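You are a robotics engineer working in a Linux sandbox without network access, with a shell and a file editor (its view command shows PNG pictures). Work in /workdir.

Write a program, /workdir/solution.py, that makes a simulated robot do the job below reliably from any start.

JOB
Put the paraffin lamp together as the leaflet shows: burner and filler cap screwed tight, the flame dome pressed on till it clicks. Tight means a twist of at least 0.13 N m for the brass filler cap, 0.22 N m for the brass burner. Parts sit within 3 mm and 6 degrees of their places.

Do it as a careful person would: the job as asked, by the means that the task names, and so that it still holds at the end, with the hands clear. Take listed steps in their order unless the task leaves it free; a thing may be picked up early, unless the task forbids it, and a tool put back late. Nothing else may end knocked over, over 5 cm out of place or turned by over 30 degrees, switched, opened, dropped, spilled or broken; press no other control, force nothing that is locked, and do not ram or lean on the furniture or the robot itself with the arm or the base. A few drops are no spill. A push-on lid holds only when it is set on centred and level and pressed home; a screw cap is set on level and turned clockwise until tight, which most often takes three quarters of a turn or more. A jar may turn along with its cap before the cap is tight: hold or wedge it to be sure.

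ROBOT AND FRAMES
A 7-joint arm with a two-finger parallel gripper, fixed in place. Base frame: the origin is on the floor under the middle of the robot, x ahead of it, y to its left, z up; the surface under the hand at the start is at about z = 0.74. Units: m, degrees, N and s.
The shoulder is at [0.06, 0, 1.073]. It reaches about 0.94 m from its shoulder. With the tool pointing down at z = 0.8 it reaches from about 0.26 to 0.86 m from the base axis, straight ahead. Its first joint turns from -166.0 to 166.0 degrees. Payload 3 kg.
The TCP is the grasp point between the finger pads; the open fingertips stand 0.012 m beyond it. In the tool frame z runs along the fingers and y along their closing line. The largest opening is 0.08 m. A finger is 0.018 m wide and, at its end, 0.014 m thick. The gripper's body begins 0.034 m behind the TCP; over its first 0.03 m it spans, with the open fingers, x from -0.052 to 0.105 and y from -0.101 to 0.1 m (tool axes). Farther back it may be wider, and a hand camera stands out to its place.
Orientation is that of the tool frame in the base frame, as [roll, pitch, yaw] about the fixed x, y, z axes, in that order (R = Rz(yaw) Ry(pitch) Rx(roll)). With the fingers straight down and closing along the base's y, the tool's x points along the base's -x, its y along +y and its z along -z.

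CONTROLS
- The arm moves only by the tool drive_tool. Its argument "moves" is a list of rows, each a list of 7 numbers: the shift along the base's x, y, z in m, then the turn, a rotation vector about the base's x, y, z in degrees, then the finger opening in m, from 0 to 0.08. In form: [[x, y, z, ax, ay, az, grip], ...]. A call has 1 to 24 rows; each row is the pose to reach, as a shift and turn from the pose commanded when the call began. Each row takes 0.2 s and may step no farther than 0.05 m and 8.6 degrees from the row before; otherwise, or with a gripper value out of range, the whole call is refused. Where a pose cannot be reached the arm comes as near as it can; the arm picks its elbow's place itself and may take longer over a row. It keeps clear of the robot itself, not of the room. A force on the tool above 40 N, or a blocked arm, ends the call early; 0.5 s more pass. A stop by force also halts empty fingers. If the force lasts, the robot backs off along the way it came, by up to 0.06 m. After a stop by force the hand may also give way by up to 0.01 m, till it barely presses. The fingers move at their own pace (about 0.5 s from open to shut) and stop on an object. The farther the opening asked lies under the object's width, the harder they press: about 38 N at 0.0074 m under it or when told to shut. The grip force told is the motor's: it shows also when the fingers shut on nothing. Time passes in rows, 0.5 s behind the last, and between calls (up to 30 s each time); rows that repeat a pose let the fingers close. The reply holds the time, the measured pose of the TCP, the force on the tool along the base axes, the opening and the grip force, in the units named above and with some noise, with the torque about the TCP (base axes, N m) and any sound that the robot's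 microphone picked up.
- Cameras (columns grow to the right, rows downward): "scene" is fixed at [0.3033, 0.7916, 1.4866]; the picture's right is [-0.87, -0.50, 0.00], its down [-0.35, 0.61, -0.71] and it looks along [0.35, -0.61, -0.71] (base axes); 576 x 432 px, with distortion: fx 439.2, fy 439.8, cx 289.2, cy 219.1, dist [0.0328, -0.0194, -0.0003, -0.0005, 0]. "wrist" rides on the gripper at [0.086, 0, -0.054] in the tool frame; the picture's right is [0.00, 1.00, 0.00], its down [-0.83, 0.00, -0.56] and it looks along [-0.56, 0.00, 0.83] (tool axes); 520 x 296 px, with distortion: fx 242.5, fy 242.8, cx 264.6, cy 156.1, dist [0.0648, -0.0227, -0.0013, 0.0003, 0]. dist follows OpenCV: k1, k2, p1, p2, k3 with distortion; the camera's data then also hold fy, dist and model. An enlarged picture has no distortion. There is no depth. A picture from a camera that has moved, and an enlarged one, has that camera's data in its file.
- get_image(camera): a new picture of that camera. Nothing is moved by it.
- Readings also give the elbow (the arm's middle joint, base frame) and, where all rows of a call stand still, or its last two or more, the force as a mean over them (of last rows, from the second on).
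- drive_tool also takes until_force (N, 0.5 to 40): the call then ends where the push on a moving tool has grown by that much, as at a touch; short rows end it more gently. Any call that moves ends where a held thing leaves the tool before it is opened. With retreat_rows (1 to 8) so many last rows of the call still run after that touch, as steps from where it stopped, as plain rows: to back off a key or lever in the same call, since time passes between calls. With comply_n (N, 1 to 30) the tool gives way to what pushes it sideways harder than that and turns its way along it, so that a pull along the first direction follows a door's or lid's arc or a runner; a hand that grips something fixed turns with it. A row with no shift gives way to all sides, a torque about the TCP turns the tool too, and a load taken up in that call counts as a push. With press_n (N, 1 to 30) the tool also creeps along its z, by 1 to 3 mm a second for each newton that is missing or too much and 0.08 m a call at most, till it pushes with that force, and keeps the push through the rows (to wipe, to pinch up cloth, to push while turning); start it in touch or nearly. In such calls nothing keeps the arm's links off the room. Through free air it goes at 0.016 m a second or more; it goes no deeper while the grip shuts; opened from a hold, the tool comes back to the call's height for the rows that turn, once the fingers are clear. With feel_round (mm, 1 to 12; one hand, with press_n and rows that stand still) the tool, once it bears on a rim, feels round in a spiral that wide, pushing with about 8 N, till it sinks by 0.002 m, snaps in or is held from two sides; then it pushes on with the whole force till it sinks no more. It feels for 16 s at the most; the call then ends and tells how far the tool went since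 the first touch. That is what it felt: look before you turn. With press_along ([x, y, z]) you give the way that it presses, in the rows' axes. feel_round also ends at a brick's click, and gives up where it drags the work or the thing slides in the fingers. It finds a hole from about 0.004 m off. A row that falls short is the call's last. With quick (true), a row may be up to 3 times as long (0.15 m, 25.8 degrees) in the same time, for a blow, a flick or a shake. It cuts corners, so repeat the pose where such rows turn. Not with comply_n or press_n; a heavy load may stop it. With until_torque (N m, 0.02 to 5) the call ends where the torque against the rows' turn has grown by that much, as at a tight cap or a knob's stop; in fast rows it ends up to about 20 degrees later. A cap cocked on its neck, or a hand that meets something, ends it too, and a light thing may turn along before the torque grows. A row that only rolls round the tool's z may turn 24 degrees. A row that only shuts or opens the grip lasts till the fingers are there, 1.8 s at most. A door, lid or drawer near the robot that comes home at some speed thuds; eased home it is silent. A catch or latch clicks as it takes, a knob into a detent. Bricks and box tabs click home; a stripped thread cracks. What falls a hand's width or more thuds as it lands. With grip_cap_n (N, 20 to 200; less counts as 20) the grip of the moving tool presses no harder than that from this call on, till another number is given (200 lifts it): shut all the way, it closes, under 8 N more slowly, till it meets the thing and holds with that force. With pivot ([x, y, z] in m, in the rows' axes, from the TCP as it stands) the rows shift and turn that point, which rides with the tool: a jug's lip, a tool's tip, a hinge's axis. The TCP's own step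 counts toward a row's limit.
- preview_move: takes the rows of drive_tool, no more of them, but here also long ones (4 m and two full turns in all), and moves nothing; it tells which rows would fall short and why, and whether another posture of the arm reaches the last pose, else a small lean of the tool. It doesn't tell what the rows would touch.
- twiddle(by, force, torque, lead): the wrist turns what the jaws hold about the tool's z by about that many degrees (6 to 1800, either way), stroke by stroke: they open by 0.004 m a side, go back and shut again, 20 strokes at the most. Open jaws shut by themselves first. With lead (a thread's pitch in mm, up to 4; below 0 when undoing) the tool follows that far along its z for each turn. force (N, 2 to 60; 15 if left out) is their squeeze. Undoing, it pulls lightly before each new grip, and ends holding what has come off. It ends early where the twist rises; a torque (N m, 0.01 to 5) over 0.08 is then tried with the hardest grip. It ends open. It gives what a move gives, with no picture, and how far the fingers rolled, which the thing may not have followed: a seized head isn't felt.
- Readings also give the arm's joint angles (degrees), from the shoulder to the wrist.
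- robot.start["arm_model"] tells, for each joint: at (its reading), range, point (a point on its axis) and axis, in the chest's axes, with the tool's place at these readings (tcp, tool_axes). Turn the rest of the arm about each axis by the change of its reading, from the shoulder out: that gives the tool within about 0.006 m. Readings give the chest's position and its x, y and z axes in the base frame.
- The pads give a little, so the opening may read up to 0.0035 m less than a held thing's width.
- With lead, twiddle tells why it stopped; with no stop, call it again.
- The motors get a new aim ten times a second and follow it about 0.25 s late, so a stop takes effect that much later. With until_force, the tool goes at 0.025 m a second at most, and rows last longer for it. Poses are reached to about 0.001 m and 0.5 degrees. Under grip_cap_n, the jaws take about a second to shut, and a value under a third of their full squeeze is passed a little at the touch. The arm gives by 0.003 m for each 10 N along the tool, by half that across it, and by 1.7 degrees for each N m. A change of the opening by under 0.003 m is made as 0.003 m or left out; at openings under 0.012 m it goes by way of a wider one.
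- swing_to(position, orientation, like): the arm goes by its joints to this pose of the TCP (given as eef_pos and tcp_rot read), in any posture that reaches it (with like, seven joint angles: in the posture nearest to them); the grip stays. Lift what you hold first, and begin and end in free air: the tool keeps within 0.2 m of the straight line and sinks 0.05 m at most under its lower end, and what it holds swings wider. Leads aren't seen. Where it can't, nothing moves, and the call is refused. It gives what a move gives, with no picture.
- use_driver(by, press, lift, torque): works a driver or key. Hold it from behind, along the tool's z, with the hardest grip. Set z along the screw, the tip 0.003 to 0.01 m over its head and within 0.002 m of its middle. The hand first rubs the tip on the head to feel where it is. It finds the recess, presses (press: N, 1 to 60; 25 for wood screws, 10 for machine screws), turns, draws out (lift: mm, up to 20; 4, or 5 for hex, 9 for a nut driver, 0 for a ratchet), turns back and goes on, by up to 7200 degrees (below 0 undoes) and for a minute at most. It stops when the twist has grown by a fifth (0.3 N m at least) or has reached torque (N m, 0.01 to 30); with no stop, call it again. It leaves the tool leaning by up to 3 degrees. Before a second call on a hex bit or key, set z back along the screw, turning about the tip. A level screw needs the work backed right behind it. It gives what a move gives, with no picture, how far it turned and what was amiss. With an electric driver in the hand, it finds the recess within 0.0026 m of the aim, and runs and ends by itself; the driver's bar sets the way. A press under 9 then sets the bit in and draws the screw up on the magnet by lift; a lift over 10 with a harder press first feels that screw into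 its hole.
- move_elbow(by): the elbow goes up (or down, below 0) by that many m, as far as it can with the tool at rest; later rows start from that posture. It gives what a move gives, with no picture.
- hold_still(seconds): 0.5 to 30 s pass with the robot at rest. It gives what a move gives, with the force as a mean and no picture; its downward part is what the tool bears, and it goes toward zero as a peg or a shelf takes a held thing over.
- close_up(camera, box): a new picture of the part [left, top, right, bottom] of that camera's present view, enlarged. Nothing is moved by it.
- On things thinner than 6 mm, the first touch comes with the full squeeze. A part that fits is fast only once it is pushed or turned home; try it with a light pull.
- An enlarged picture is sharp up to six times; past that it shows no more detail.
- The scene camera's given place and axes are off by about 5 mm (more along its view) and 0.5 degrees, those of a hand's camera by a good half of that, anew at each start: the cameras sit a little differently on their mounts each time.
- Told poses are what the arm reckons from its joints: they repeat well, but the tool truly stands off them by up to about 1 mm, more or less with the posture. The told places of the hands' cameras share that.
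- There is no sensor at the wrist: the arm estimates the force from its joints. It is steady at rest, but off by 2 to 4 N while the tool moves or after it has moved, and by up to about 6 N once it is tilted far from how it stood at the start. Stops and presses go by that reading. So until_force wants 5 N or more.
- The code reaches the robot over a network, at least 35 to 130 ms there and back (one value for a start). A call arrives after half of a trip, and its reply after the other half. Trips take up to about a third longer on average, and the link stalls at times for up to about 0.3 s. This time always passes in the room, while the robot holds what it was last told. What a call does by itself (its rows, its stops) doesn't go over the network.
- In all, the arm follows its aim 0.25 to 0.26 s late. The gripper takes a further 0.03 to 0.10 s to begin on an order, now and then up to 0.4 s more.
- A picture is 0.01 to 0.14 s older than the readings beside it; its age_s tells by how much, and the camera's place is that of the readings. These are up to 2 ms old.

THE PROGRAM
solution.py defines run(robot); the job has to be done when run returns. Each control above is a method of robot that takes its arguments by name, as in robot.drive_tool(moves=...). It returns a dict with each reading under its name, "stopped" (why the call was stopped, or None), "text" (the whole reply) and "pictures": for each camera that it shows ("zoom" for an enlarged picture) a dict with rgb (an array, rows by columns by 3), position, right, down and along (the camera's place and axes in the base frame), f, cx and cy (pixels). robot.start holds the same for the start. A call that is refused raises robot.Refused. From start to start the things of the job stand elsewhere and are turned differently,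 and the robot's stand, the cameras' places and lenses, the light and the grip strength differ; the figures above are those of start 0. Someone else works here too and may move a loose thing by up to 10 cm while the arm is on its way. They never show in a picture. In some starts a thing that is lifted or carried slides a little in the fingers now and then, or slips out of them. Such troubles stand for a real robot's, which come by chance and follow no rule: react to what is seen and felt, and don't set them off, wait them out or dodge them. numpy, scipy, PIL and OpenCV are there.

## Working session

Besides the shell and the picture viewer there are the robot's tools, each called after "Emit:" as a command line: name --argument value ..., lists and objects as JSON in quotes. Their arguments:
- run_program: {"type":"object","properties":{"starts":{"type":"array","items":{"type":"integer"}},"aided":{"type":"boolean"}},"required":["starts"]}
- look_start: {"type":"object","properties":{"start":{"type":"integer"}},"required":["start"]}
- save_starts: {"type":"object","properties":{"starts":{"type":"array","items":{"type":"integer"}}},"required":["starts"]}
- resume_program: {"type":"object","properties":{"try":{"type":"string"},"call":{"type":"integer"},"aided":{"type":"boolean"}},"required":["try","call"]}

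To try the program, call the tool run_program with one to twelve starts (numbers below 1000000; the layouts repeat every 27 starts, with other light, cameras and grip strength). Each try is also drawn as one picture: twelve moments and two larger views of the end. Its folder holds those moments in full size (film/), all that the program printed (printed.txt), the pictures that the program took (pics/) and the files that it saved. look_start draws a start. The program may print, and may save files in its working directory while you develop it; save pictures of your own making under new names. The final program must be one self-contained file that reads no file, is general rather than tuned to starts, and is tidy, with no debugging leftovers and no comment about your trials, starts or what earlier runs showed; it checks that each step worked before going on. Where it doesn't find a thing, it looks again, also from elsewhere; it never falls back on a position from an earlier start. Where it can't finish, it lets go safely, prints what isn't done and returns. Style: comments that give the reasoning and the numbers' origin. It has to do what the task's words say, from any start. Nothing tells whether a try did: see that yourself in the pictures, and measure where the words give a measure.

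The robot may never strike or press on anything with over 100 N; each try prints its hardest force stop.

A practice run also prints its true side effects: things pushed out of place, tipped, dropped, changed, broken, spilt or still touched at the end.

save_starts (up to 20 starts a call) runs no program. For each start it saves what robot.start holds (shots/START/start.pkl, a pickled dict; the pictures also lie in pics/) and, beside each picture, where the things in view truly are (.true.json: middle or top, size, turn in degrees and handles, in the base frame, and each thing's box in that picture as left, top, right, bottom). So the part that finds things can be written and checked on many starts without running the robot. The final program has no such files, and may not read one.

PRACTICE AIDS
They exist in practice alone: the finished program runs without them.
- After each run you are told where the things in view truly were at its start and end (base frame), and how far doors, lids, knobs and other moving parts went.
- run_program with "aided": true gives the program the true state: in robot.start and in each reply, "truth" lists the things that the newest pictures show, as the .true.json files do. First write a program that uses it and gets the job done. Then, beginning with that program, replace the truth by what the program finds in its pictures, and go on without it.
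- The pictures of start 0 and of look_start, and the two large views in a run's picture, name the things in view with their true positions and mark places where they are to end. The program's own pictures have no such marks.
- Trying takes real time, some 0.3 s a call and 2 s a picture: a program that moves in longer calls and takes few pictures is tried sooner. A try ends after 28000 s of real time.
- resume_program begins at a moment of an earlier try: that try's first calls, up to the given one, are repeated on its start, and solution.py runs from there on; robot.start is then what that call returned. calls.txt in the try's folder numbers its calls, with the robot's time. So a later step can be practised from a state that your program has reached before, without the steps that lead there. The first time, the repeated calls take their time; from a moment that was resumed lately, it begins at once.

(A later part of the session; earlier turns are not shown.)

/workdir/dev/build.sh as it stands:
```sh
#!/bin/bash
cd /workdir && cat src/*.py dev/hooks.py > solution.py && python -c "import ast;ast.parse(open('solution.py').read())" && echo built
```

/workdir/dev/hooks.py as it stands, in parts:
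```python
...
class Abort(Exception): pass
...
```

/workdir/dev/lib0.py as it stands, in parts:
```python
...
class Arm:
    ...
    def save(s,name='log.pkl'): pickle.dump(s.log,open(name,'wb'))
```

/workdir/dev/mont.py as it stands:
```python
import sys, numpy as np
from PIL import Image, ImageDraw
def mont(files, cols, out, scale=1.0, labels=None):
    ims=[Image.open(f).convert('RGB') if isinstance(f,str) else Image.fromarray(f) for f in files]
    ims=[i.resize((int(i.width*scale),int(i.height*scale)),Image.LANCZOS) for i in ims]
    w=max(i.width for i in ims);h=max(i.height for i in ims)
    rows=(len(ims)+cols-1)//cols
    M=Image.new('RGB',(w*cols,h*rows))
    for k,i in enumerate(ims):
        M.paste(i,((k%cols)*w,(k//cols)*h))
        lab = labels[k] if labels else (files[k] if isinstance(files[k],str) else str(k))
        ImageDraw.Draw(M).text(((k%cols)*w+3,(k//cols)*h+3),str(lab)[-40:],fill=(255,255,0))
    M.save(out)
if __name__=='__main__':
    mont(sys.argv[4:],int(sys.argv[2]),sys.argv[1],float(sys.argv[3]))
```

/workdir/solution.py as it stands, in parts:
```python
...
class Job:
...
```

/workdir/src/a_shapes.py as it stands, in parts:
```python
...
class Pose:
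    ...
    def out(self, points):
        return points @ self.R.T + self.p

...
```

Emit:
run_program --starts '[24,25,26,47]'

```text
start 24: the program ran to its end; ended at 750 s after 572 calls; force stops 0; side effects: none; picture: runs/043_start24/film.png
truly, at the start (base frame, m): paraffin lamp tank middle [0.671, 0.111, 0.787], turned -23.0 degrees; small red washer middle [0.405, 0.112, 0.742], turned 50.0 degrees; wick tube middle [0.442, 0.327, 0.777], turned 24.0 degrees; cork washer middle [0.528, -0.068, 0.756], turned -77.0 degrees; shade ring middle [0.682, -0.088, 0.747], turned -68.0 degrees; chimney holder middle [0.725, 0.308, 0.748], turned 146.0 degrees; glass chimney middle [0.703, 0.453, 0.81], turned 5.0 degrees; lamp shade middle [0.569, -0.316, 0.789], turned 78.0 degrees; brass filler cap middle [0.445, -0.07, 0.748], turned 35.0 degrees; brass burner middle [0.627, 0.318, 0.757], turned -11.0 degrees; steel flame dome middle [0.472, 0.206, 0.751], turned 105.0 degrees; wick block middle [0.53, 0.3, 0.763], turned -90.0 degrees
truly, at the end (base frame, m): paraffin lamp tank middle [0.672, 0.11, 0.787], turned -24.0 degrees; shade ring middle [0.672, 0.11, 0.851], turned 69.0 degrees; glass chimney middle [0.674, 0.111, 0.922], turned 50.0 degrees; lamp shade middle [0.673, 0.111, 0.897], turned 100.0 degrees; wick block middle [0.53, 0.3, 0.763], turned -90.0 degrees
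The lamp is put together.

start 25: the program ran to its end; ended at 727 s after 571 calls; force stops 0; side effects: none; picture: runs/043_start25/film.png
truly, at the start (base frame, m): paraffin lamp tank middle [0.59, 0.045, 0.787], turned -86.0 degrees; small red washer middle [0.447, -0.044, 0.742], turned 9.0 degrees; wick tube middle [0.72, 0.173, 0.777], turned -147.0 degrees; cork washer middle [0.598, -0.089, 0.756], turned -81.0 degrees; shade ring middle [0.8, -0.033, 0.747], turned 148.0 degrees; chimney holder middle [0.64, 0.309, 0.748], turned -50.0 degrees; glass chimney middle [0.626, 0.428, 0.81], turned -56.0 degrees; lamp shade middle [0.63, -0.324, 0.789], turned -145.0 degrees; brass filler cap middle [0.419, -0.243, 0.748], turned -64.0 degrees; brass burner middle [0.521, 0.325, 0.757], turned -2.0 degrees; steel flame dome middle [0.789, 0.253, 0.751], turned 104.0 degrees; wick block middle [0.58, 0.2, 0.763], turned -90.0 degrees
truly, at the end (base frame, m): paraffin lamp tank middle [0.588, 0.043, 0.787], turned -88.0 degrees; shade ring middle [0.588, 0.045, 0.851], turned 94.0 degrees; chimney holder middle [0.589, 0.043, 0.856], turned -94.0 degrees; glass chimney middle [0.59, 0.043, 0.922], turned -18.0 degrees; lamp shade middle [0.589, 0.045, 0.897], turned -111.0 degrees; steel flame dome middle [0.588, 0.043, 0.869], turned 109.0 degrees; wick block middle [0.58, 0.2, 0.763], turned -90.0 degrees
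The lamp is put together.

start 26: the program ran to its end; ended at 753 s after 618 calls; force stops 0; side effects: none; picture: runs/043_start26/film.png
truly, at the start (base frame, m): paraffin lamp tank middle [0.495, 0.16, 0.787], turned -77.0 degrees; small red washer middle [0.692, 0.194, 0.742], turned 155.0 degrees; wick tube middle [0.404, 0.393, 0.777], turned -93.0 degrees; cork washer middle [0.618, -0.087, 0.756], turned -113.0 degrees; shade ring middle [0.824, 0.102, 0.747], turned 86.0 degrees; chimney holder middle [0.556, 0.401, 0.748], turned 65.0 degrees; glass chimney middle [0.591, 0.503, 0.81], turned -136.0 degrees; lamp shade middle [0.767, -0.192, 0.789], turned 132.0 degrees; brass filler cap middle [0.657, 0.009, 0.748], turned 134.0 degrees; brass burner middle [0.724, 0.345, 0.757], turned -146.0 degrees; steel flame dome middle [0.661, 0.462, 0.751], turned 2.0 degrees; wick block middle [0.53, 0.3, 0.763], turned -90.0 degrees
truly, at the end (base frame, m): paraffin lamp tank middle [0.495, 0.16, 0.787], turned -76.0 degrees; small red washer middle [0.508, 0.108, 0.822], turned -142.0 degrees; wick tube middle [0.496, 0.16, 0.831], turned -52.0 degrees; shade ring middle [0.495, 0.16, 0.851], turned 2.0 degrees; chimney holder middle [0.495, 0.159, 0.856], turned 96.0 degrees; glass chimney middle [0.495, 0.158, 0.922], turned -90.0 degrees; lamp shade middle [0.496, 0.159, 0.897], turned 117.0 degrees; brass filler cap middle [0.507, 0.108, 0.832], turned 143.0 degrees; steel flame dome middle [0.495, 0.16, 0.869], turned 25.0 degrees; wick block middle [0.53, 0.3, 0.763], turned -90.0 degrees
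The lamp is put together.

start 47: the program ran to its end; ended at 729 s after 589 calls; force stops 0; side effects: none; picture: runs/043_start47/film.png
truly, at the start (base frame, m): paraffin lamp tank middle [0.831, 0.164, 0.787], turned 105.0 degrees; small red washer middle [0.66, 0.162, 0.742], turned -175.0 degrees; wick tube middle [0.503, 0.498, 0.777], turned -94.0 degrees; cork washer middle [0.508, 0.093, 0.756], turned -117.0 degrees; shade ring middle [0.816, -0.051, 0.747], turned -149.0 degrees; chimney holder middle [0.407, 0.329, 0.748], turned 60.0 degrees; glass chimney middle [0.533, 0.289, 0.81], turned -123.0 degrees; lamp shade middle [0.768, -0.301, 0.789], turned -33.0 degrees; brass filler cap middle [0.624, -0.133, 0.748], turned -39.0 degrees; brass burner middle [0.844, 0.371, 0.757], turned 149.0 degrees; steel flame dome middle [0.774, 0.343, 0.751], turned -74.0 degrees; washer board middle [0.496, 0.071, 0.747], turned -117.0 degrees
truly, at the end (base frame, m): paraffin lamp tank middle [0.83, 0.164, 0.787], turned 105.0 degrees; shade ring middle [0.83, 0.164, 0.851], turned -152.0 degrees; glass chimney middle [0.831, 0.163, 0.922], turned -3.0 degrees; lamp shade middle [0.83, 0.164, 0.897], turned 2.0 degrees; washer board middle [0.496, 0.071, 0.747], turned -117.0 degrees
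The lamp is put together.
```

```bash
cd /workdir && cat > dev/ends.py <<'EOF'
import sys,glob
from PIL import Image
ds=sorted(sum([glob.glob('/workdir/runs/%s_start*'%a) for a in sys.argv[1:]],[]))
ims=[Image.open(d+'/film.png').crop((40,600,1280,1000)).resize((775,250),Image.LANCZOS) for d in ds]
M=Image.new('RGB',(1550,250*((len(ims)+1)//2)))
for k,i in enumerate(ims): M.paste(i,(775*(k%2),250*(k//2)))
M.save('/workdir/dev/m1.png'); print([d.split('/')[-1] for d in ds])
EOF
python dev/ends.py 043
```

```text
['043_start24', '043_start25', '043_start26', '043_start47']
```

Emit:
run_program --starts '[108,109,110,111]'

```text
start 108: the program ran to its end; ended at 754 s after 634 calls; force stops 0; side effects: none; picture: runs/044_start108/film.png
truly, at the start (base frame, m): paraffin lamp tank middle [0.576, 0.15, 0.787], turned -31.0 degrees; small red washer middle [0.79, -0.194, 0.742], turned 175.0 degrees; wick tube middle [0.744, 0.155, 0.777], turned 153.0 degrees; cork washer middle [0.546, -0.006, 0.756], turned -119.0 degrees; shade ring middle [0.819, -0.036, 0.747], turned -170.0 degrees; chimney holder middle [0.506, 0.504, 0.748], turned 43.0 degrees; glass chimney middle [0.768, 0.318, 0.81], turned 162.0 degrees; lamp shade middle [0.572, -0.291, 0.789], turned -150.0 degrees; brass filler cap middle [0.666, -0.118, 0.748], turned -85.0 degrees; brass burner middle [0.676, 0.44, 0.757], turned -138.0 degrees; steel flame dome middle [0.8, 0.166, 0.751], turned 50.0 degrees; washer board middle [0.533, -0.028, 0.747], turned -119.0 degrees
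truly, at the end (base frame, m): paraffin lamp tank middle [0.578, 0.149, 0.787], turned -32.0 degrees; shade ring middle [0.578, 0.148, 0.851], turned -117.0 degrees; chimney holder middle [0.579, 0.148, 0.856], turned 89.0 degrees; glass chimney middle [0.58, 0.148, 0.922], turned -136.0 degrees; lamp shade middle [0.579, 0.148, 0.897], turned 155.0 degrees; washer board middle [0.533, -0.028, 0.747], turned -119.0 degrees
Looking again: the shade ring is not where it was.
The lamp is put together.

start 109: the program ran to its end; ended at 809 s after 869 calls; force stops 0; side effects: none; picture: runs/044_start109/film.png
truly, at the start (base frame, m): paraffin lamp tank middle [0.681, 0.216, 0.787], turned -142.0 degrees; small red washer middle [0.539, 0.288, 0.742], turned -102.0 degrees; wick tube middle [0.555, 0.087, 0.777], turned 80.0 degrees; cork washer middle [0.451, 0.115, 0.756], turned -52.0 degrees; shade ring middle [0.762, -0.024, 0.747], turned -172.0 degrees; chimney holder middle [0.626, 0.361, 0.748], turned 98.0 degrees; glass chimney middle [0.716, 0.388, 0.81], turned 149.0 degrees; lamp shade middle [0.668, -0.213, 0.789], turned -40.0 degrees; brass filler cap middle [0.521, -0.108, 0.748], turned -44.0 degrees; brass burner middle [0.622, 0.457, 0.757], turned -155.0 degrees; steel flame dome middle [0.583, 0.536, 0.751], turned 53.0 degrees
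truly, at the end (base frame, m): paraffin lamp tank middle [0.68, 0.215, 0.787], turned -142.0 degrees; small red washer middle [0.638, 0.183, 0.822], turned 5.0 degrees; wick tube middle [0.68, 0.216, 0.831], turned 138.0 degrees; cork washer middle [0.645, 0.2, 0.834], turned -17.0 degrees; shade ring middle [0.762, -0.024, 0.747], turned -172.0 degrees; chimney holder middle [0.626, 0.361, 0.748], turned 98.0 degrees; glass chimney middle [0.716, 0.388, 0.81], turned 149.0 degrees; lamp shade middle [0.668, -0.213, 0.789], turned -40.0 degrees; brass filler cap middle [0.638, 0.183, 0.832], turned 80.0 degrees; brass burner middle [0.622, 0.457, 0.757], turned -155.0 degrees; steel flame dome middle [0.583, 0.536, 0.751], turned 53.0 degrees; washer board middle [0.466, 0.096, 0.747], turned -52.0 degrees
Looking again: the filler cap is not where it was.
Looking again: the cork washer slipped out of the fingers.
Looking again: the cork washer slipped out of the fingers.
Looking again: the cork washer is not where it was.
Looking again: the cork washer is not where it was.
Looking again: the cork washer is not where it was.
Looking again: the cork washer is not where it was.
Looking again: the cork washer is not where it was.
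Looking again: the cork washer is not where it was.
Looking again: the cork washer is not where it was.
Looking again: the cork washer is not where it was.
Looking again: the cork washer is not where it was.
Looking again: the hand has no room to grip the cork washer.
Stopped: it went wrong too often. Not done: cork washer, burner, shade ring, chimney holder, flame dome, glass chimney, shade.

start 110: the program ran to its end; ended at 852 s after 703 calls; force stops 0; side effects: none; picture: runs/044_start110/film.png
truly, at the start (base frame, m): paraffin lamp tank middle [0.684, 0.067, 0.787], turned -45.0 degrees; small red washer middle [0.394, 0.025, 0.742], turned 118.0 degrees; wick tube middle [0.611, 0.316, 0.777], turned 67.0 degrees; cork washer middle [0.52, 0.052, 0.756], turned -98.0 degrees; shade ring middle [0.682, -0.157, 0.747], turned -72.0 degrees; chimney holder middle [0.54, 0.358, 0.748], turned -148.0 degrees; glass chimney middle [0.657, 0.433, 0.81], turned 159.0 degrees; lamp shade middle [0.575, -0.379, 0.789], turned 93.0 degrees; brass filler cap middle [0.467, -0.212, 0.748], turned 167.0 degrees; brass burner middle [0.501, 0.147, 0.757], turned 104.0 degrees; steel flame dome middle [0.466, 0.217, 0.751], turned 47.0 degrees
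truly, at the end (base frame, m): paraffin lamp tank middle [0.685, 0.065, 0.787], turned -45.0 degrees; shade ring middle [0.685, 0.065, 0.851], turned -38.0 degrees; glass chimney middle [0.684, 0.064, 0.922], turned -160.0 degrees; lamp shade middle [0.686, 0.064, 0.897], turned -7.0 degrees; brass filler cap middle [0.723, 0.028, 0.832], turned -139.0 degrees; washer board middle [0.516, 0.028, 0.747], turned -98.0 degrees; wick block middle [0.53, 0.25, 0.763], turned -90.0 degrees
Looking again: the wick tube slid down in the fingers.
The lamp is put together.

start 111: the program ran to its end; ended at 711 s after 781 calls; force stops 0; side effects: none; picture: runs/044_start111/film.png
truly, at the start (base frame, m): paraffin lamp tank middle [0.572, 0.171, 0.787], turned 76.0 degrees; small red washer middle [0.769, -0.135, 0.742], turned -138.0 degrees; wick tube middle [0.704, 0.439, 0.777], turned -70.0 degrees; cork washer middle [0.609, 0.026, 0.756], turned -76.0 degrees; shade ring middle [0.773, 0.033, 0.747], turned -13.0 degrees; chimney holder middle [0.753, 0.3, 0.748], turned 165.0 degrees; glass chimney middle [0.614, 0.656, 0.81], turned 4.0 degrees; lamp shade middle [0.714, -0.271, 0.789], turned 35.0 degrees; brass filler cap middle [0.578, -0.138, 0.748], turned 47.0 degrees; brass burner middle [0.633, 0.425, 0.757], turned 17.0 degrees; steel flame dome middle [0.61, 0.517, 0.751], turned -12.0 degrees; washer board middle [0.615, 0.002, 0.747], turned -76.0 degrees
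truly, at the end (base frame, m): paraffin lamp tank middle [0.571, 0.171, 0.787], turned 77.0 degrees; small red washer middle [0.582, 0.224, 0.822], turned 89.0 degrees; wick tube middle [0.608, 0.189, 0.831], turned -12.0 degrees; cork washer middle [0.609, 0.026, 0.756], turned -76.0 degrees; shade ring middle [0.773, 0.033, 0.747], turned -13.0 degrees; chimney holder middle [0.753, 0.3, 0.748], turned 165.0 degrees; glass chimney middle [0.614, 0.656, 0.81], turned 4.0 degrees; lamp shade middle [0.714, -0.271, 0.789], turned 35.0 degrees; brass filler cap middle [0.583, 0.223, 0.832], turned 51.0 degrees; brass burner middle [0.633, 0.425, 0.757], turned 17.0 degrees; steel flame dome middle [0.61, 0.517, 0.751], turned -12.0 degrees
Looking again: the red washer did not go down.
Looking again: the wick tube slipped out of the fingers.
Looking again: the hand has no room to grip the wick tube.
Looking again: the hand has no room to grip the wick tube.
Looking again: the hand has no room to grip the wick tube.
Looking again: the hand has no room to grip the wick tube.
Looking again: the hand has no room to grip the wick tube.
Looking again: the hand has no room to grip the wick tube.
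Looking again: the hand has no room to grip the wick tube.
Looking again: the hand has no room to grip the wick tube.
Looking again: the hand has no room to grip the wick tube.
Looking again: the hand has no room to grip the wick tube.
Looking again: the hand has no room to grip the wick tube.
Stopped: it went wrong too often. Not done: wick tube, cork washer, burner, shade ring, chimney holder, flame dome, glass chimney, shade.
```

View /workdir/dev/m1.png

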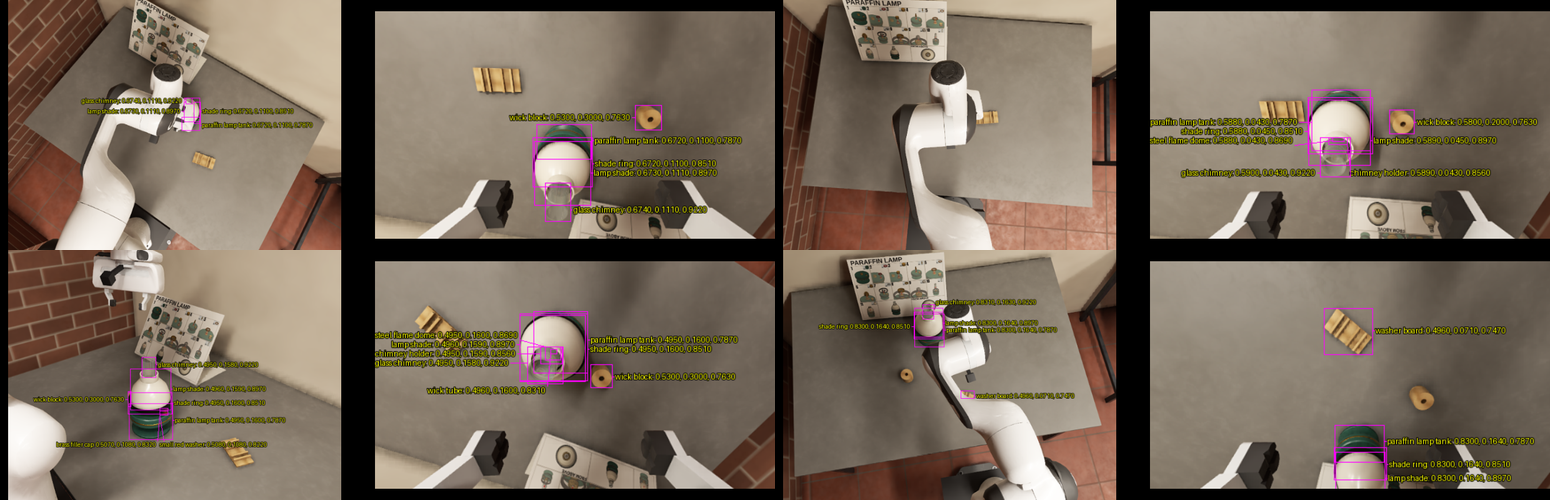

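```bash
cd /workdir; for n in 109 111; do ls runs/044_start$n/pics/*zoom.png | wc -l; grep -c close_up runs/044_start$n/calls.txt; grep -v -E "close_up|drive_tool$" runs/044_start$n/calls.txt | head -20; done; ls runs/044_start109/pics | sort -n | tail -4;  ls runs/044_start111/pics | sort -n | tail -4
```

```text
634
634
68 71.9 s move_elbow
404 431.5 s move_elbow
543 547.8 s move_elbow
771 726.3 s move_elbow
567
567
68 69.8 s move_elbow
81 95.8 s move_elbow
113 136.9 s move_elbow
430 463.6 s move_elbow
474 494.9 s move_elbow
519 527.1 s move_elbow
651 620.6 s move_elbow
909_zoom.json
909_zoom.png
910_zoom.json
910_zoom.png
818_zoom.json
818_zoom.png
820_zoom.json
820_zoom.png
```

```bash
cd /workdir && cat > dev/lastpics.py <<'EOF'
import sys,glob,os
sys.path.insert(0,'/workdir/dev')
from mont import mont
def pics(run):
    files=sorted(glob.glob(run+'/pics/*_zoom.png'),key=lambda f:int(os.path.basename(f).split('_')[0]))
    calls=[l.split() for l in open(run+'/calls.txt')]
    ids=[int(c[0]) for c in calls if c[-1]=='close_up']
    return dict(zip(ids,files)),calls
def singles(run):
    """close-ups that are not tiles of a panorama (the last of each burst)"""
    P,calls=pics(run); out=[]; burst=[]
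    for c in calls+[['0','','','x']]:
        if c[-1]=='close_up': burst.append(int(c[0]))
        else:
            if 0<len(burst)<9: out.append(burst[-1])
            burst=[]
    return P,out
if __name__=='__main__':
    run=sys.argv[1]; lo,hi=int(sys.argv[2]),int(sys.argv[3]); P,S=singles(run); S=[s for s in S if lo<=s<=hi][-16:]
    mont([P[s] for s in S],4,'/workdir/dev/m1.png',0.75,['#%d'%s for s in S]); print(S)
EOF
python dev/lastpics.py runs/044_start109 330 700
```

```text
[347, 353, 356, 359, 402, 406, 449, 452, 495, 498, 541, 545, 586, 589, 676, 679]
```

View /workdir/dev/m1.png

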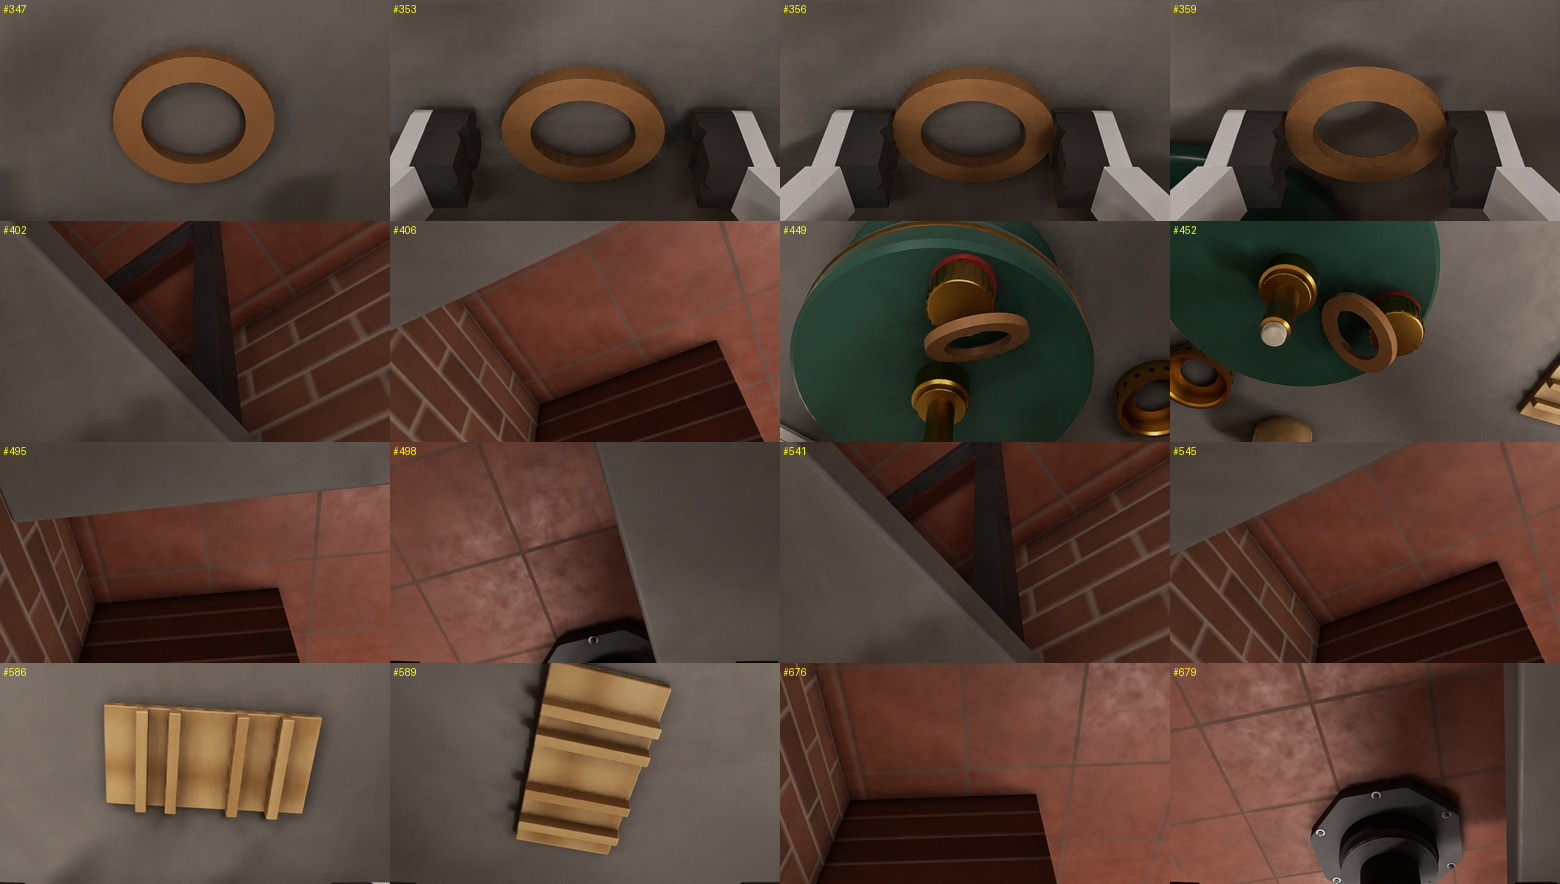

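```bash
cd /workdir && cp dev/m1.png dev/m0.png; python - <<'EOF'
import sys; sys.path.insert(0,'/workdir/dev')
from lastpics import *
P,S=singles('runs/044_start109'); a=[s for s in S if s>700][-4:]
P2,S2=singles('runs/044_start111'); print(S2); b=[s for s in S2 if s<400][-12:]
mont([P[s] for s in a]+[P2[s] for s in b],4,'/workdir/dev/m2.png',0.75,['109 #%d'%s for s in a]+['111 #%d'%s for s in b])
EOF
```

```text
[40, 46, 51, 56, 61, 66, 72, 76, 79, 83, 89, 92, 95, 100, 103, 106, 109, 158, 161, 164, 170, 173, 176, 180, 183, 190, 195, 198, 201, 204, 209, 212, 215, 219, 222, 229, 231, 235, 269, 272, 275, 278, 282, 287, 290, 293, 334, 336, 378, 381, 422, 425, 466, 469, 511, 514, 555, 558, 600, 602, 643, 646, 689, 692, 733, 736, 775, 777]
```

View /workdir/dev/m2.png

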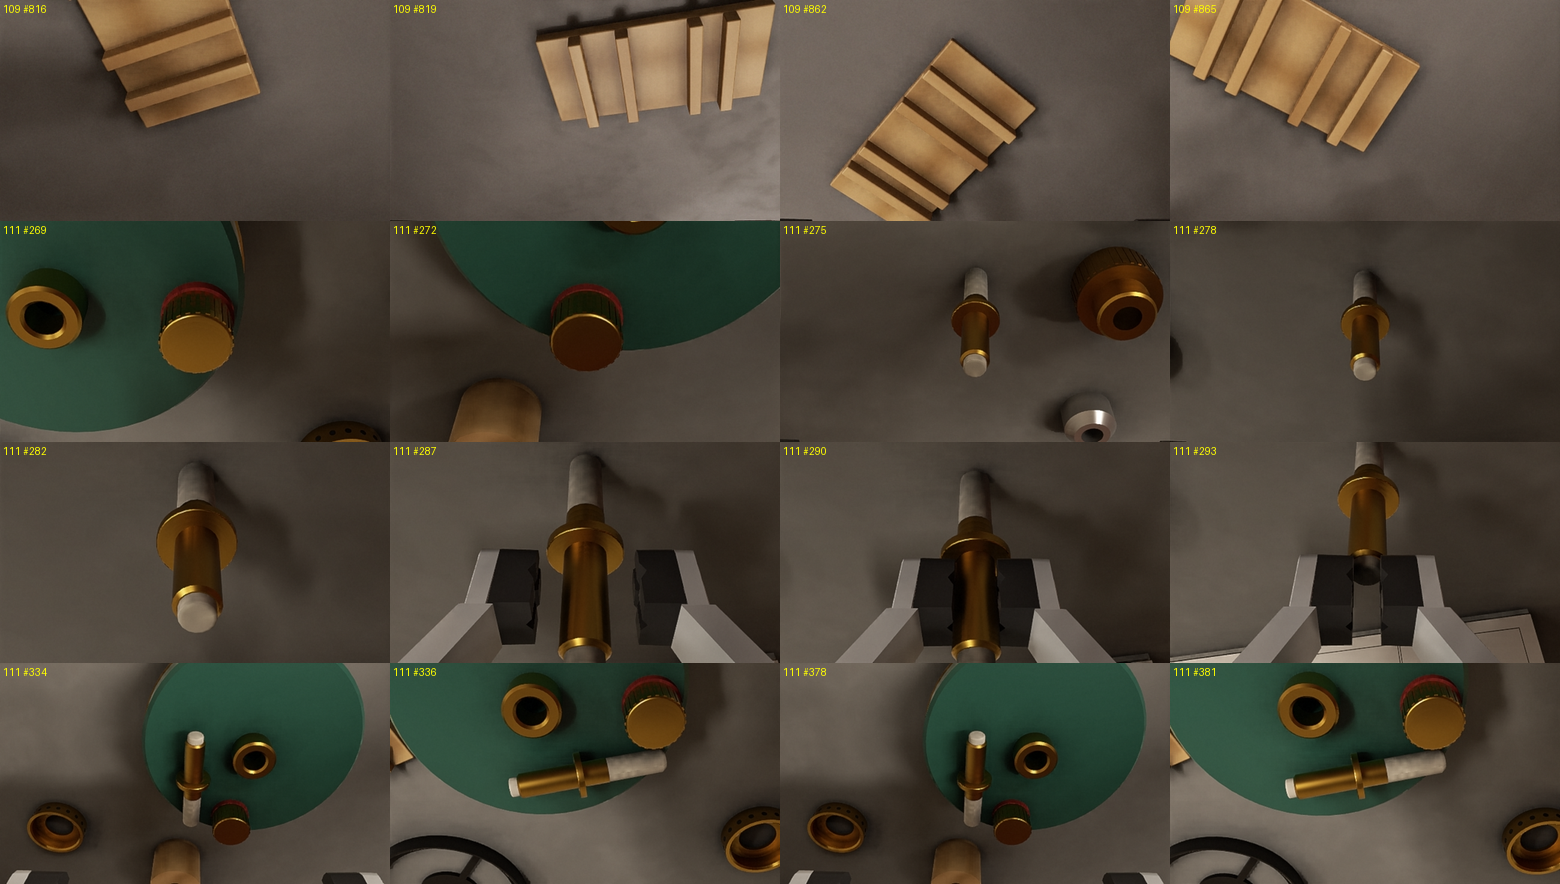

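```bash
cd /workdir && cp solution.py dev/final_v2.py && dev/build.sh && cat >> solution.py <<'EOF'
_ps = Job.persist
_fp = Job.fit_part
def fit_part(self, part):
    self.rounds = getattr(self, 'rounds', {}); self.rounds[part.name] = self.rounds.get(part.name, 0) + 1
    if self.rounds[part.name] > 6: raise Abort('enough')
    return _fp(self, part)
Job.fit_part = fit_part
EOF
cat dev/chaos.py dev/drops.txt; grep -h suspects runs/0[23]*_start*/printed.txt | sed 's/array(//g; s/np.float64//g' | tr -s ' ' | cut -c1-150 | shuf -n 25 --random-source=solution.py
```

```text
built
# dev only: drops parts on purpose, to try the recovery
BUDGET = 1500
DROPS = eval(open('/workdir/dev/drops.txt').read())
_place = Job.place
def _drop(self, part):
    if not DROPS.get(part.name):
        return _place(self, part)
    height, lean = DROPS[part.name].pop(0)
    arm = self.arm
    spot = self.planner.free_spot(part.middle)
    st = np.array([np.r_[spot + UP * (height + h + arm.in_hand.p[2]), yaw, 0, lean] for yaw in self.planner.yaws(spot, 30) for h in (0, 0.02, 0.04, 0.06)])
    goal = self.planner.choose(st, st[:, 2] * 100, 0.08)
    self.travel(goal)
    arm.held = None; part.drop()
    g = arm.grip
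    arm.fingers(min(0.08, arm.opening + 0.02)); self.robot.hold_still(seconds=2); arm.fingers(g)
    dbg('DROPPED', part.name, mm(goal), tru(part))
    raise Trouble('dropped on purpose')
Job.place = _drop
{'filler cap': [(0.06, 70)], 'wick tube': [(0.04, 40)], 'burner': [(0.05, 65)],
 'shade ring': [(0.08, 0)], 'chimney holder': [(0.06, 85)], 'flame dome': [(0.04, 80)], 'glass chimney': [(0.0, 35)]}#596/168 suspects [([360., 300.]), (6.0)), ([360., 360.]), (2.3)), ([300., 300.]), (1.8)), ([420., 300.]), (1.5))]
#169/23 suspects [([ 480., -120.]), (5.4)), ([ 540., -120.]), (0.9)), ([ 480., -180.]), (0.9)), ([180., 960.]), (0.7))]
#539/162 suspects [([480., 360.]), (8.8)), ([420., 360.]), (5.8)), ([480., 300.]), (3.9)), ([420., 300.]), (3.4))]
#467/133 suspects [([540., 240.]), (8.2)), ([600., 240.]), (7.4)), ([540., 300.]), (7.1)), ([600., 300.]), (6.2))]
#127/0 suspects [([120., 660.]), (9.4)), ([180., 660.]), (9.1)), ([-300., 480.]), (9.1)), ([180., 600.]), (8.8))]
#369/95 suspects [([540., 480.]), (13.0)), ([540., 420.]), (10.8)), ([480., 480.]), (6.3)), ([600., 480.]), (6.0))]
#171/23 suspects [([600., 60.]), (7.7)), ([600., 0.]), (1.3)), ([660., 60.]), (1.1)), ([540., 60.]), (0.7))]
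#259/42 suspects [([ 60., -540.]), (3.6)), ([ 60., -480.]), (2.4)), ([ 120., -540.]), (0.8)), ([ 120., -480.]), (0.6))]
#552/162 suspects [([600., 360.]), (10.5)), ([540., 360.]), (7.2)), ([600., 420.]), (4.9)), ([540., 420.]), (2.9))]
#824/252 suspects [([420., 120.]), (13.1)), ([420., 180.]), (12.7)), ([480., 120.]), (6.6)), ([480., 180.]), (6.3))]
#540/141 suspects [([480., 240.]), (5.0)), ([420., 240.]), (4.1)), ([720., 180.]), (2.3)), ([480., 300.]), (1.2))]
#929/284 suspects [([600., 420.]), (9.7)), ([600., 360.]), (2.1)), ([660., 420.]), (1.9)), ([600., 480.]), (1.8))]
#422/100 suspects [([540., 480.]), (7.8)), ([480., 480.]), (5.6)), ([540., 420.]), (3.9)), ([480., 420.]), (2.9))]
#1040/321 suspects [([600., 420.]), (20.6)), ([660., 420.]), (18.1)), ([600., 480.]), (16.6)), ([660., 480.]), (14.1))]
#223/28 suspects [([660., 0.]), (2.3)), ([660., -60.]), (2.2)), ([720., 0.]), (1.2)), ([720., -60.]), (1.1))]
#371/95 suspects [([540., 240.]), (6.8)), ([480., 240.]), (6.6)), ([540., 300.]), (5.1)), ([480., 300.]), (4.3))]
```

Emit:
run_program --starts '[109,111]' --aided true

```text
start 109: the program ran to its end; ended at 731 s after 572 calls; force stops 0; side effects: none; picture: runs/045_start109/film.png
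truly, at the start (base frame, m): paraffin lamp tank middle [0.681, 0.216, 0.787], turned -142.0 degrees; small red washer middle [0.539, 0.288, 0.742], turned -102.0 degrees; wick tube middle [0.555, 0.087, 0.777], turned 80.0 degrees; cork washer middle [0.451, 0.115, 0.756], turned -52.0 degrees; shade ring middle [0.762, -0.024, 0.747], turned -172.0 degrees; chimney holder middle [0.626, 0.361, 0.748], turned 98.0 degrees; glass chimney middle [0.716, 0.388, 0.81], turned 149.0 degrees; lamp shade middle [0.668, -0.213, 0.789], turned -40.0 degrees; brass filler cap middle [0.521, -0.108, 0.748], turned -44.0 degrees; brass burner middle [0.622, 0.457, 0.757], turned -155.0 degrees; steel flame dome middle [0.583, 0.536, 0.751], turned 53.0 degrees
truly, at the end (base frame, m): paraffin lamp tank middle [0.68, 0.216, 0.787], turned -142.0 degrees; small red washer middle [0.638, 0.184, 0.822], turned 2.0 degrees; shade ring middle [0.68, 0.216, 0.851], turned -84.0 degrees; chimney holder middle [0.68, 0.216, 0.856], turned -176.0 degrees; glass chimney middle [0.679, 0.215, 0.922], turned -147.0 degrees; lamp shade middle [0.68, 0.216, 0.897], turned -11.0 degrees; brass filler cap middle [0.638, 0.183, 0.832], turned 11.0 degrees; steel flame dome middle [0.68, 0.216, 0.869], turned 6.0 degrees; washer board middle [0.466, 0.095, 0.747], turned -52.0 degrees

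start 111: the program ran to its end; ended at 854 s after 667 calls; force stops 0; side effects: none; picture: runs/045_start111/film.png
truly, at the start (base frame, m): paraffin lamp tank middle [0.572, 0.171, 0.787], turned 76.0 degrees; small red washer middle [0.769, -0.135, 0.742], turned -138.0 degrees; wick tube middle [0.704, 0.439, 0.777], turned -70.0 degrees; cork washer middle [0.609, 0.026, 0.756], turned -76.0 degrees; shade ring middle [0.773, 0.033, 0.747], turned -13.0 degrees; chimney holder middle [0.753, 0.3, 0.748], turned 165.0 degrees; glass chimney middle [0.614, 0.656, 0.81], turned 4.0 degrees; lamp shade middle [0.714, -0.271, 0.789], turned 35.0 degrees; brass filler cap middle [0.578, -0.138, 0.748], turned 47.0 degrees; brass burner middle [0.633, 0.425, 0.757], turned 17.0 degrees; steel flame dome middle [0.61, 0.517, 0.751], turned -12.0 degrees; washer board middle [0.615, 0.002, 0.747], turned -76.0 degrees
truly, at the end (base frame, m): paraffin lamp tank middle [0.572, 0.178, 0.787], turned 80.0 degrees; shade ring middle [0.573, 0.178, 0.851], turned 70.0 degrees; chimney holder middle [0.573, 0.178, 0.856], turned 130.0 degrees; glass chimney middle [0.573, 0.179, 0.922], turned -161.0 degrees; lamp shade middle [0.573, 0.178, 0.897], turned 37.0 degrees
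```

```bash
cd /workdir && ls && ls src dev && wc -l src/* && cat dev/build.sh && cat dev/final.py
```

```text
dev
pics
runs
shots
solution.py
src
start0
dev:
ba.pkl
ba.py
ba2.py
brief.sh
build.sh
chaos.py
ck.pkl
ck66.pkl
collect.py
drops.txt
dry.py
e1.py
e2.py
e3.py
e4.py
ed.py
ends.py
ev.py
exp.py
f1.py
f2.py
f3.py
f4.py
f5.py
f6.py
f7.py
final.py
final_v2.py
geo.py
hooks.py
lastpics.py
layouts_extra.txt
leaf_0.pkl
leaf_1.pkl
leaf_10.pkl
leaf_11.pkl
leaf_12.pkl
leaf_13.pkl
leaf_14.pkl
leaf_15.pkl
leaf_16.pkl
leaf_17.pkl
leaf_18.pkl
leaf_19.pkl
leaf_2.pkl
leaf_20.pkl
leaf_21.pkl
leaf_22.pkl
leaf_23.pkl
leaf_3.pkl
leaf_4.pkl
leaf_5.pkl
leaf_6.pkl
leaf_7.pkl
leaf_8.pkl
leaf_9.pkl
lib0.py
m0.png
m1.png
m2.png
mkck.py
mont.py
off.py
pano
prof.py
prof2.py
resume.txt
show.sh
src_v1
stats.py
stress.py
stress2.py
survey_solution.py
sv.py
t_cal.py
t_cal2.py
t_fall.py
t_held.py
t_lean.py
t_route.py
t_sd.py
t_study.py
tq.py
v1.py
x_head.py

src:
a_shapes.py
b_arm.py
c_vision.py
d_find.py
e_plan.py
f_job.py
  360 src/a_shapes.py
  234 src/b_arm.py
  319 src/c_vision.py
  196 src/d_find.py
  119 src/e_plan.py
  576 src/f_job.py
 1804 total
#!/bin/bash
cd /workdir && cat src/*.py dev/hooks.py > solution.py && python -c "import ast;ast.parse(open('solution.py').read())" && echo built
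"""builds the tidy solution.py from src"""
import glob,re,ast
text=''.join(open(f).read() for f in sorted(glob.glob('/workdir/src/*.py')))
out=[]; dedent=None
for line in text.split('\n'):
    s=line.strip(); ind=len(line)-len(line.lstrip())
    if s.startswith(('dbg(','checkpoint(')) or s.endswith('# dev'): continue
    if s=='if not restore(self):': dedent=ind; continue
    if dedent is not None:
        if ind>dedent: line=line[4:]
        else: dedent=None
    out.append(line)
text='\n'.join(out); ast.parse(text)
open('/workdir/solution.py','w').write(text)
print(len(out),'lines')
for k,l in enumerate(out):
    if len(l)>100: print(k+1,len(l),l.strip())
tree=ast.parse(text)
names=[n.name for n in ast.walk(tree) if isinstance(n,(ast.FunctionDef,ast.ClassDef))]+[t.id for n in tree.body if isinstance(n,ast.Assign) for t in ast.walk(n) if isinstance(t,ast.Name) and isinstance(t.ctx,ast.Store)]
attrs={n.attr for n in ast.walk(tree) if isinstance(n,ast.Attribute) and isinstance(n.ctx,ast.Store)}
loads={n.attr for n in ast.walk(tree) if isinstance(n,ast.Attribute) and isinstance(n.ctx,ast.Load)}|{n.id for n in ast.walk(tree) if isinstance(n,ast.Name) and isinstance(n.ctx,ast.Load)}
print('unused:',[n for n in set(names)|attrs if n not in loads and not n.startswith('__')])
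for f in ast.walk(tree):
    if isinstance(f,ast.FunctionDef):
        st={n.id for n in ast.walk(f) if isinstance(n,ast.Name) and isinstance(n.ctx,ast.Store)}|{a.arg for a in f.args.args}
        ld={n.id for n in ast.walk(f) if isinstance(n,ast.Name) and isinstance(n.ctx,ast.Load)}
        if st-ld-{'_','self'}: print('unused local',f.name,st-ld-{'_','self'})
print('dev words:',re.findall(r'\b(?:dbg|tru|mm|restore|checkpoint|truth)\(',text))
```

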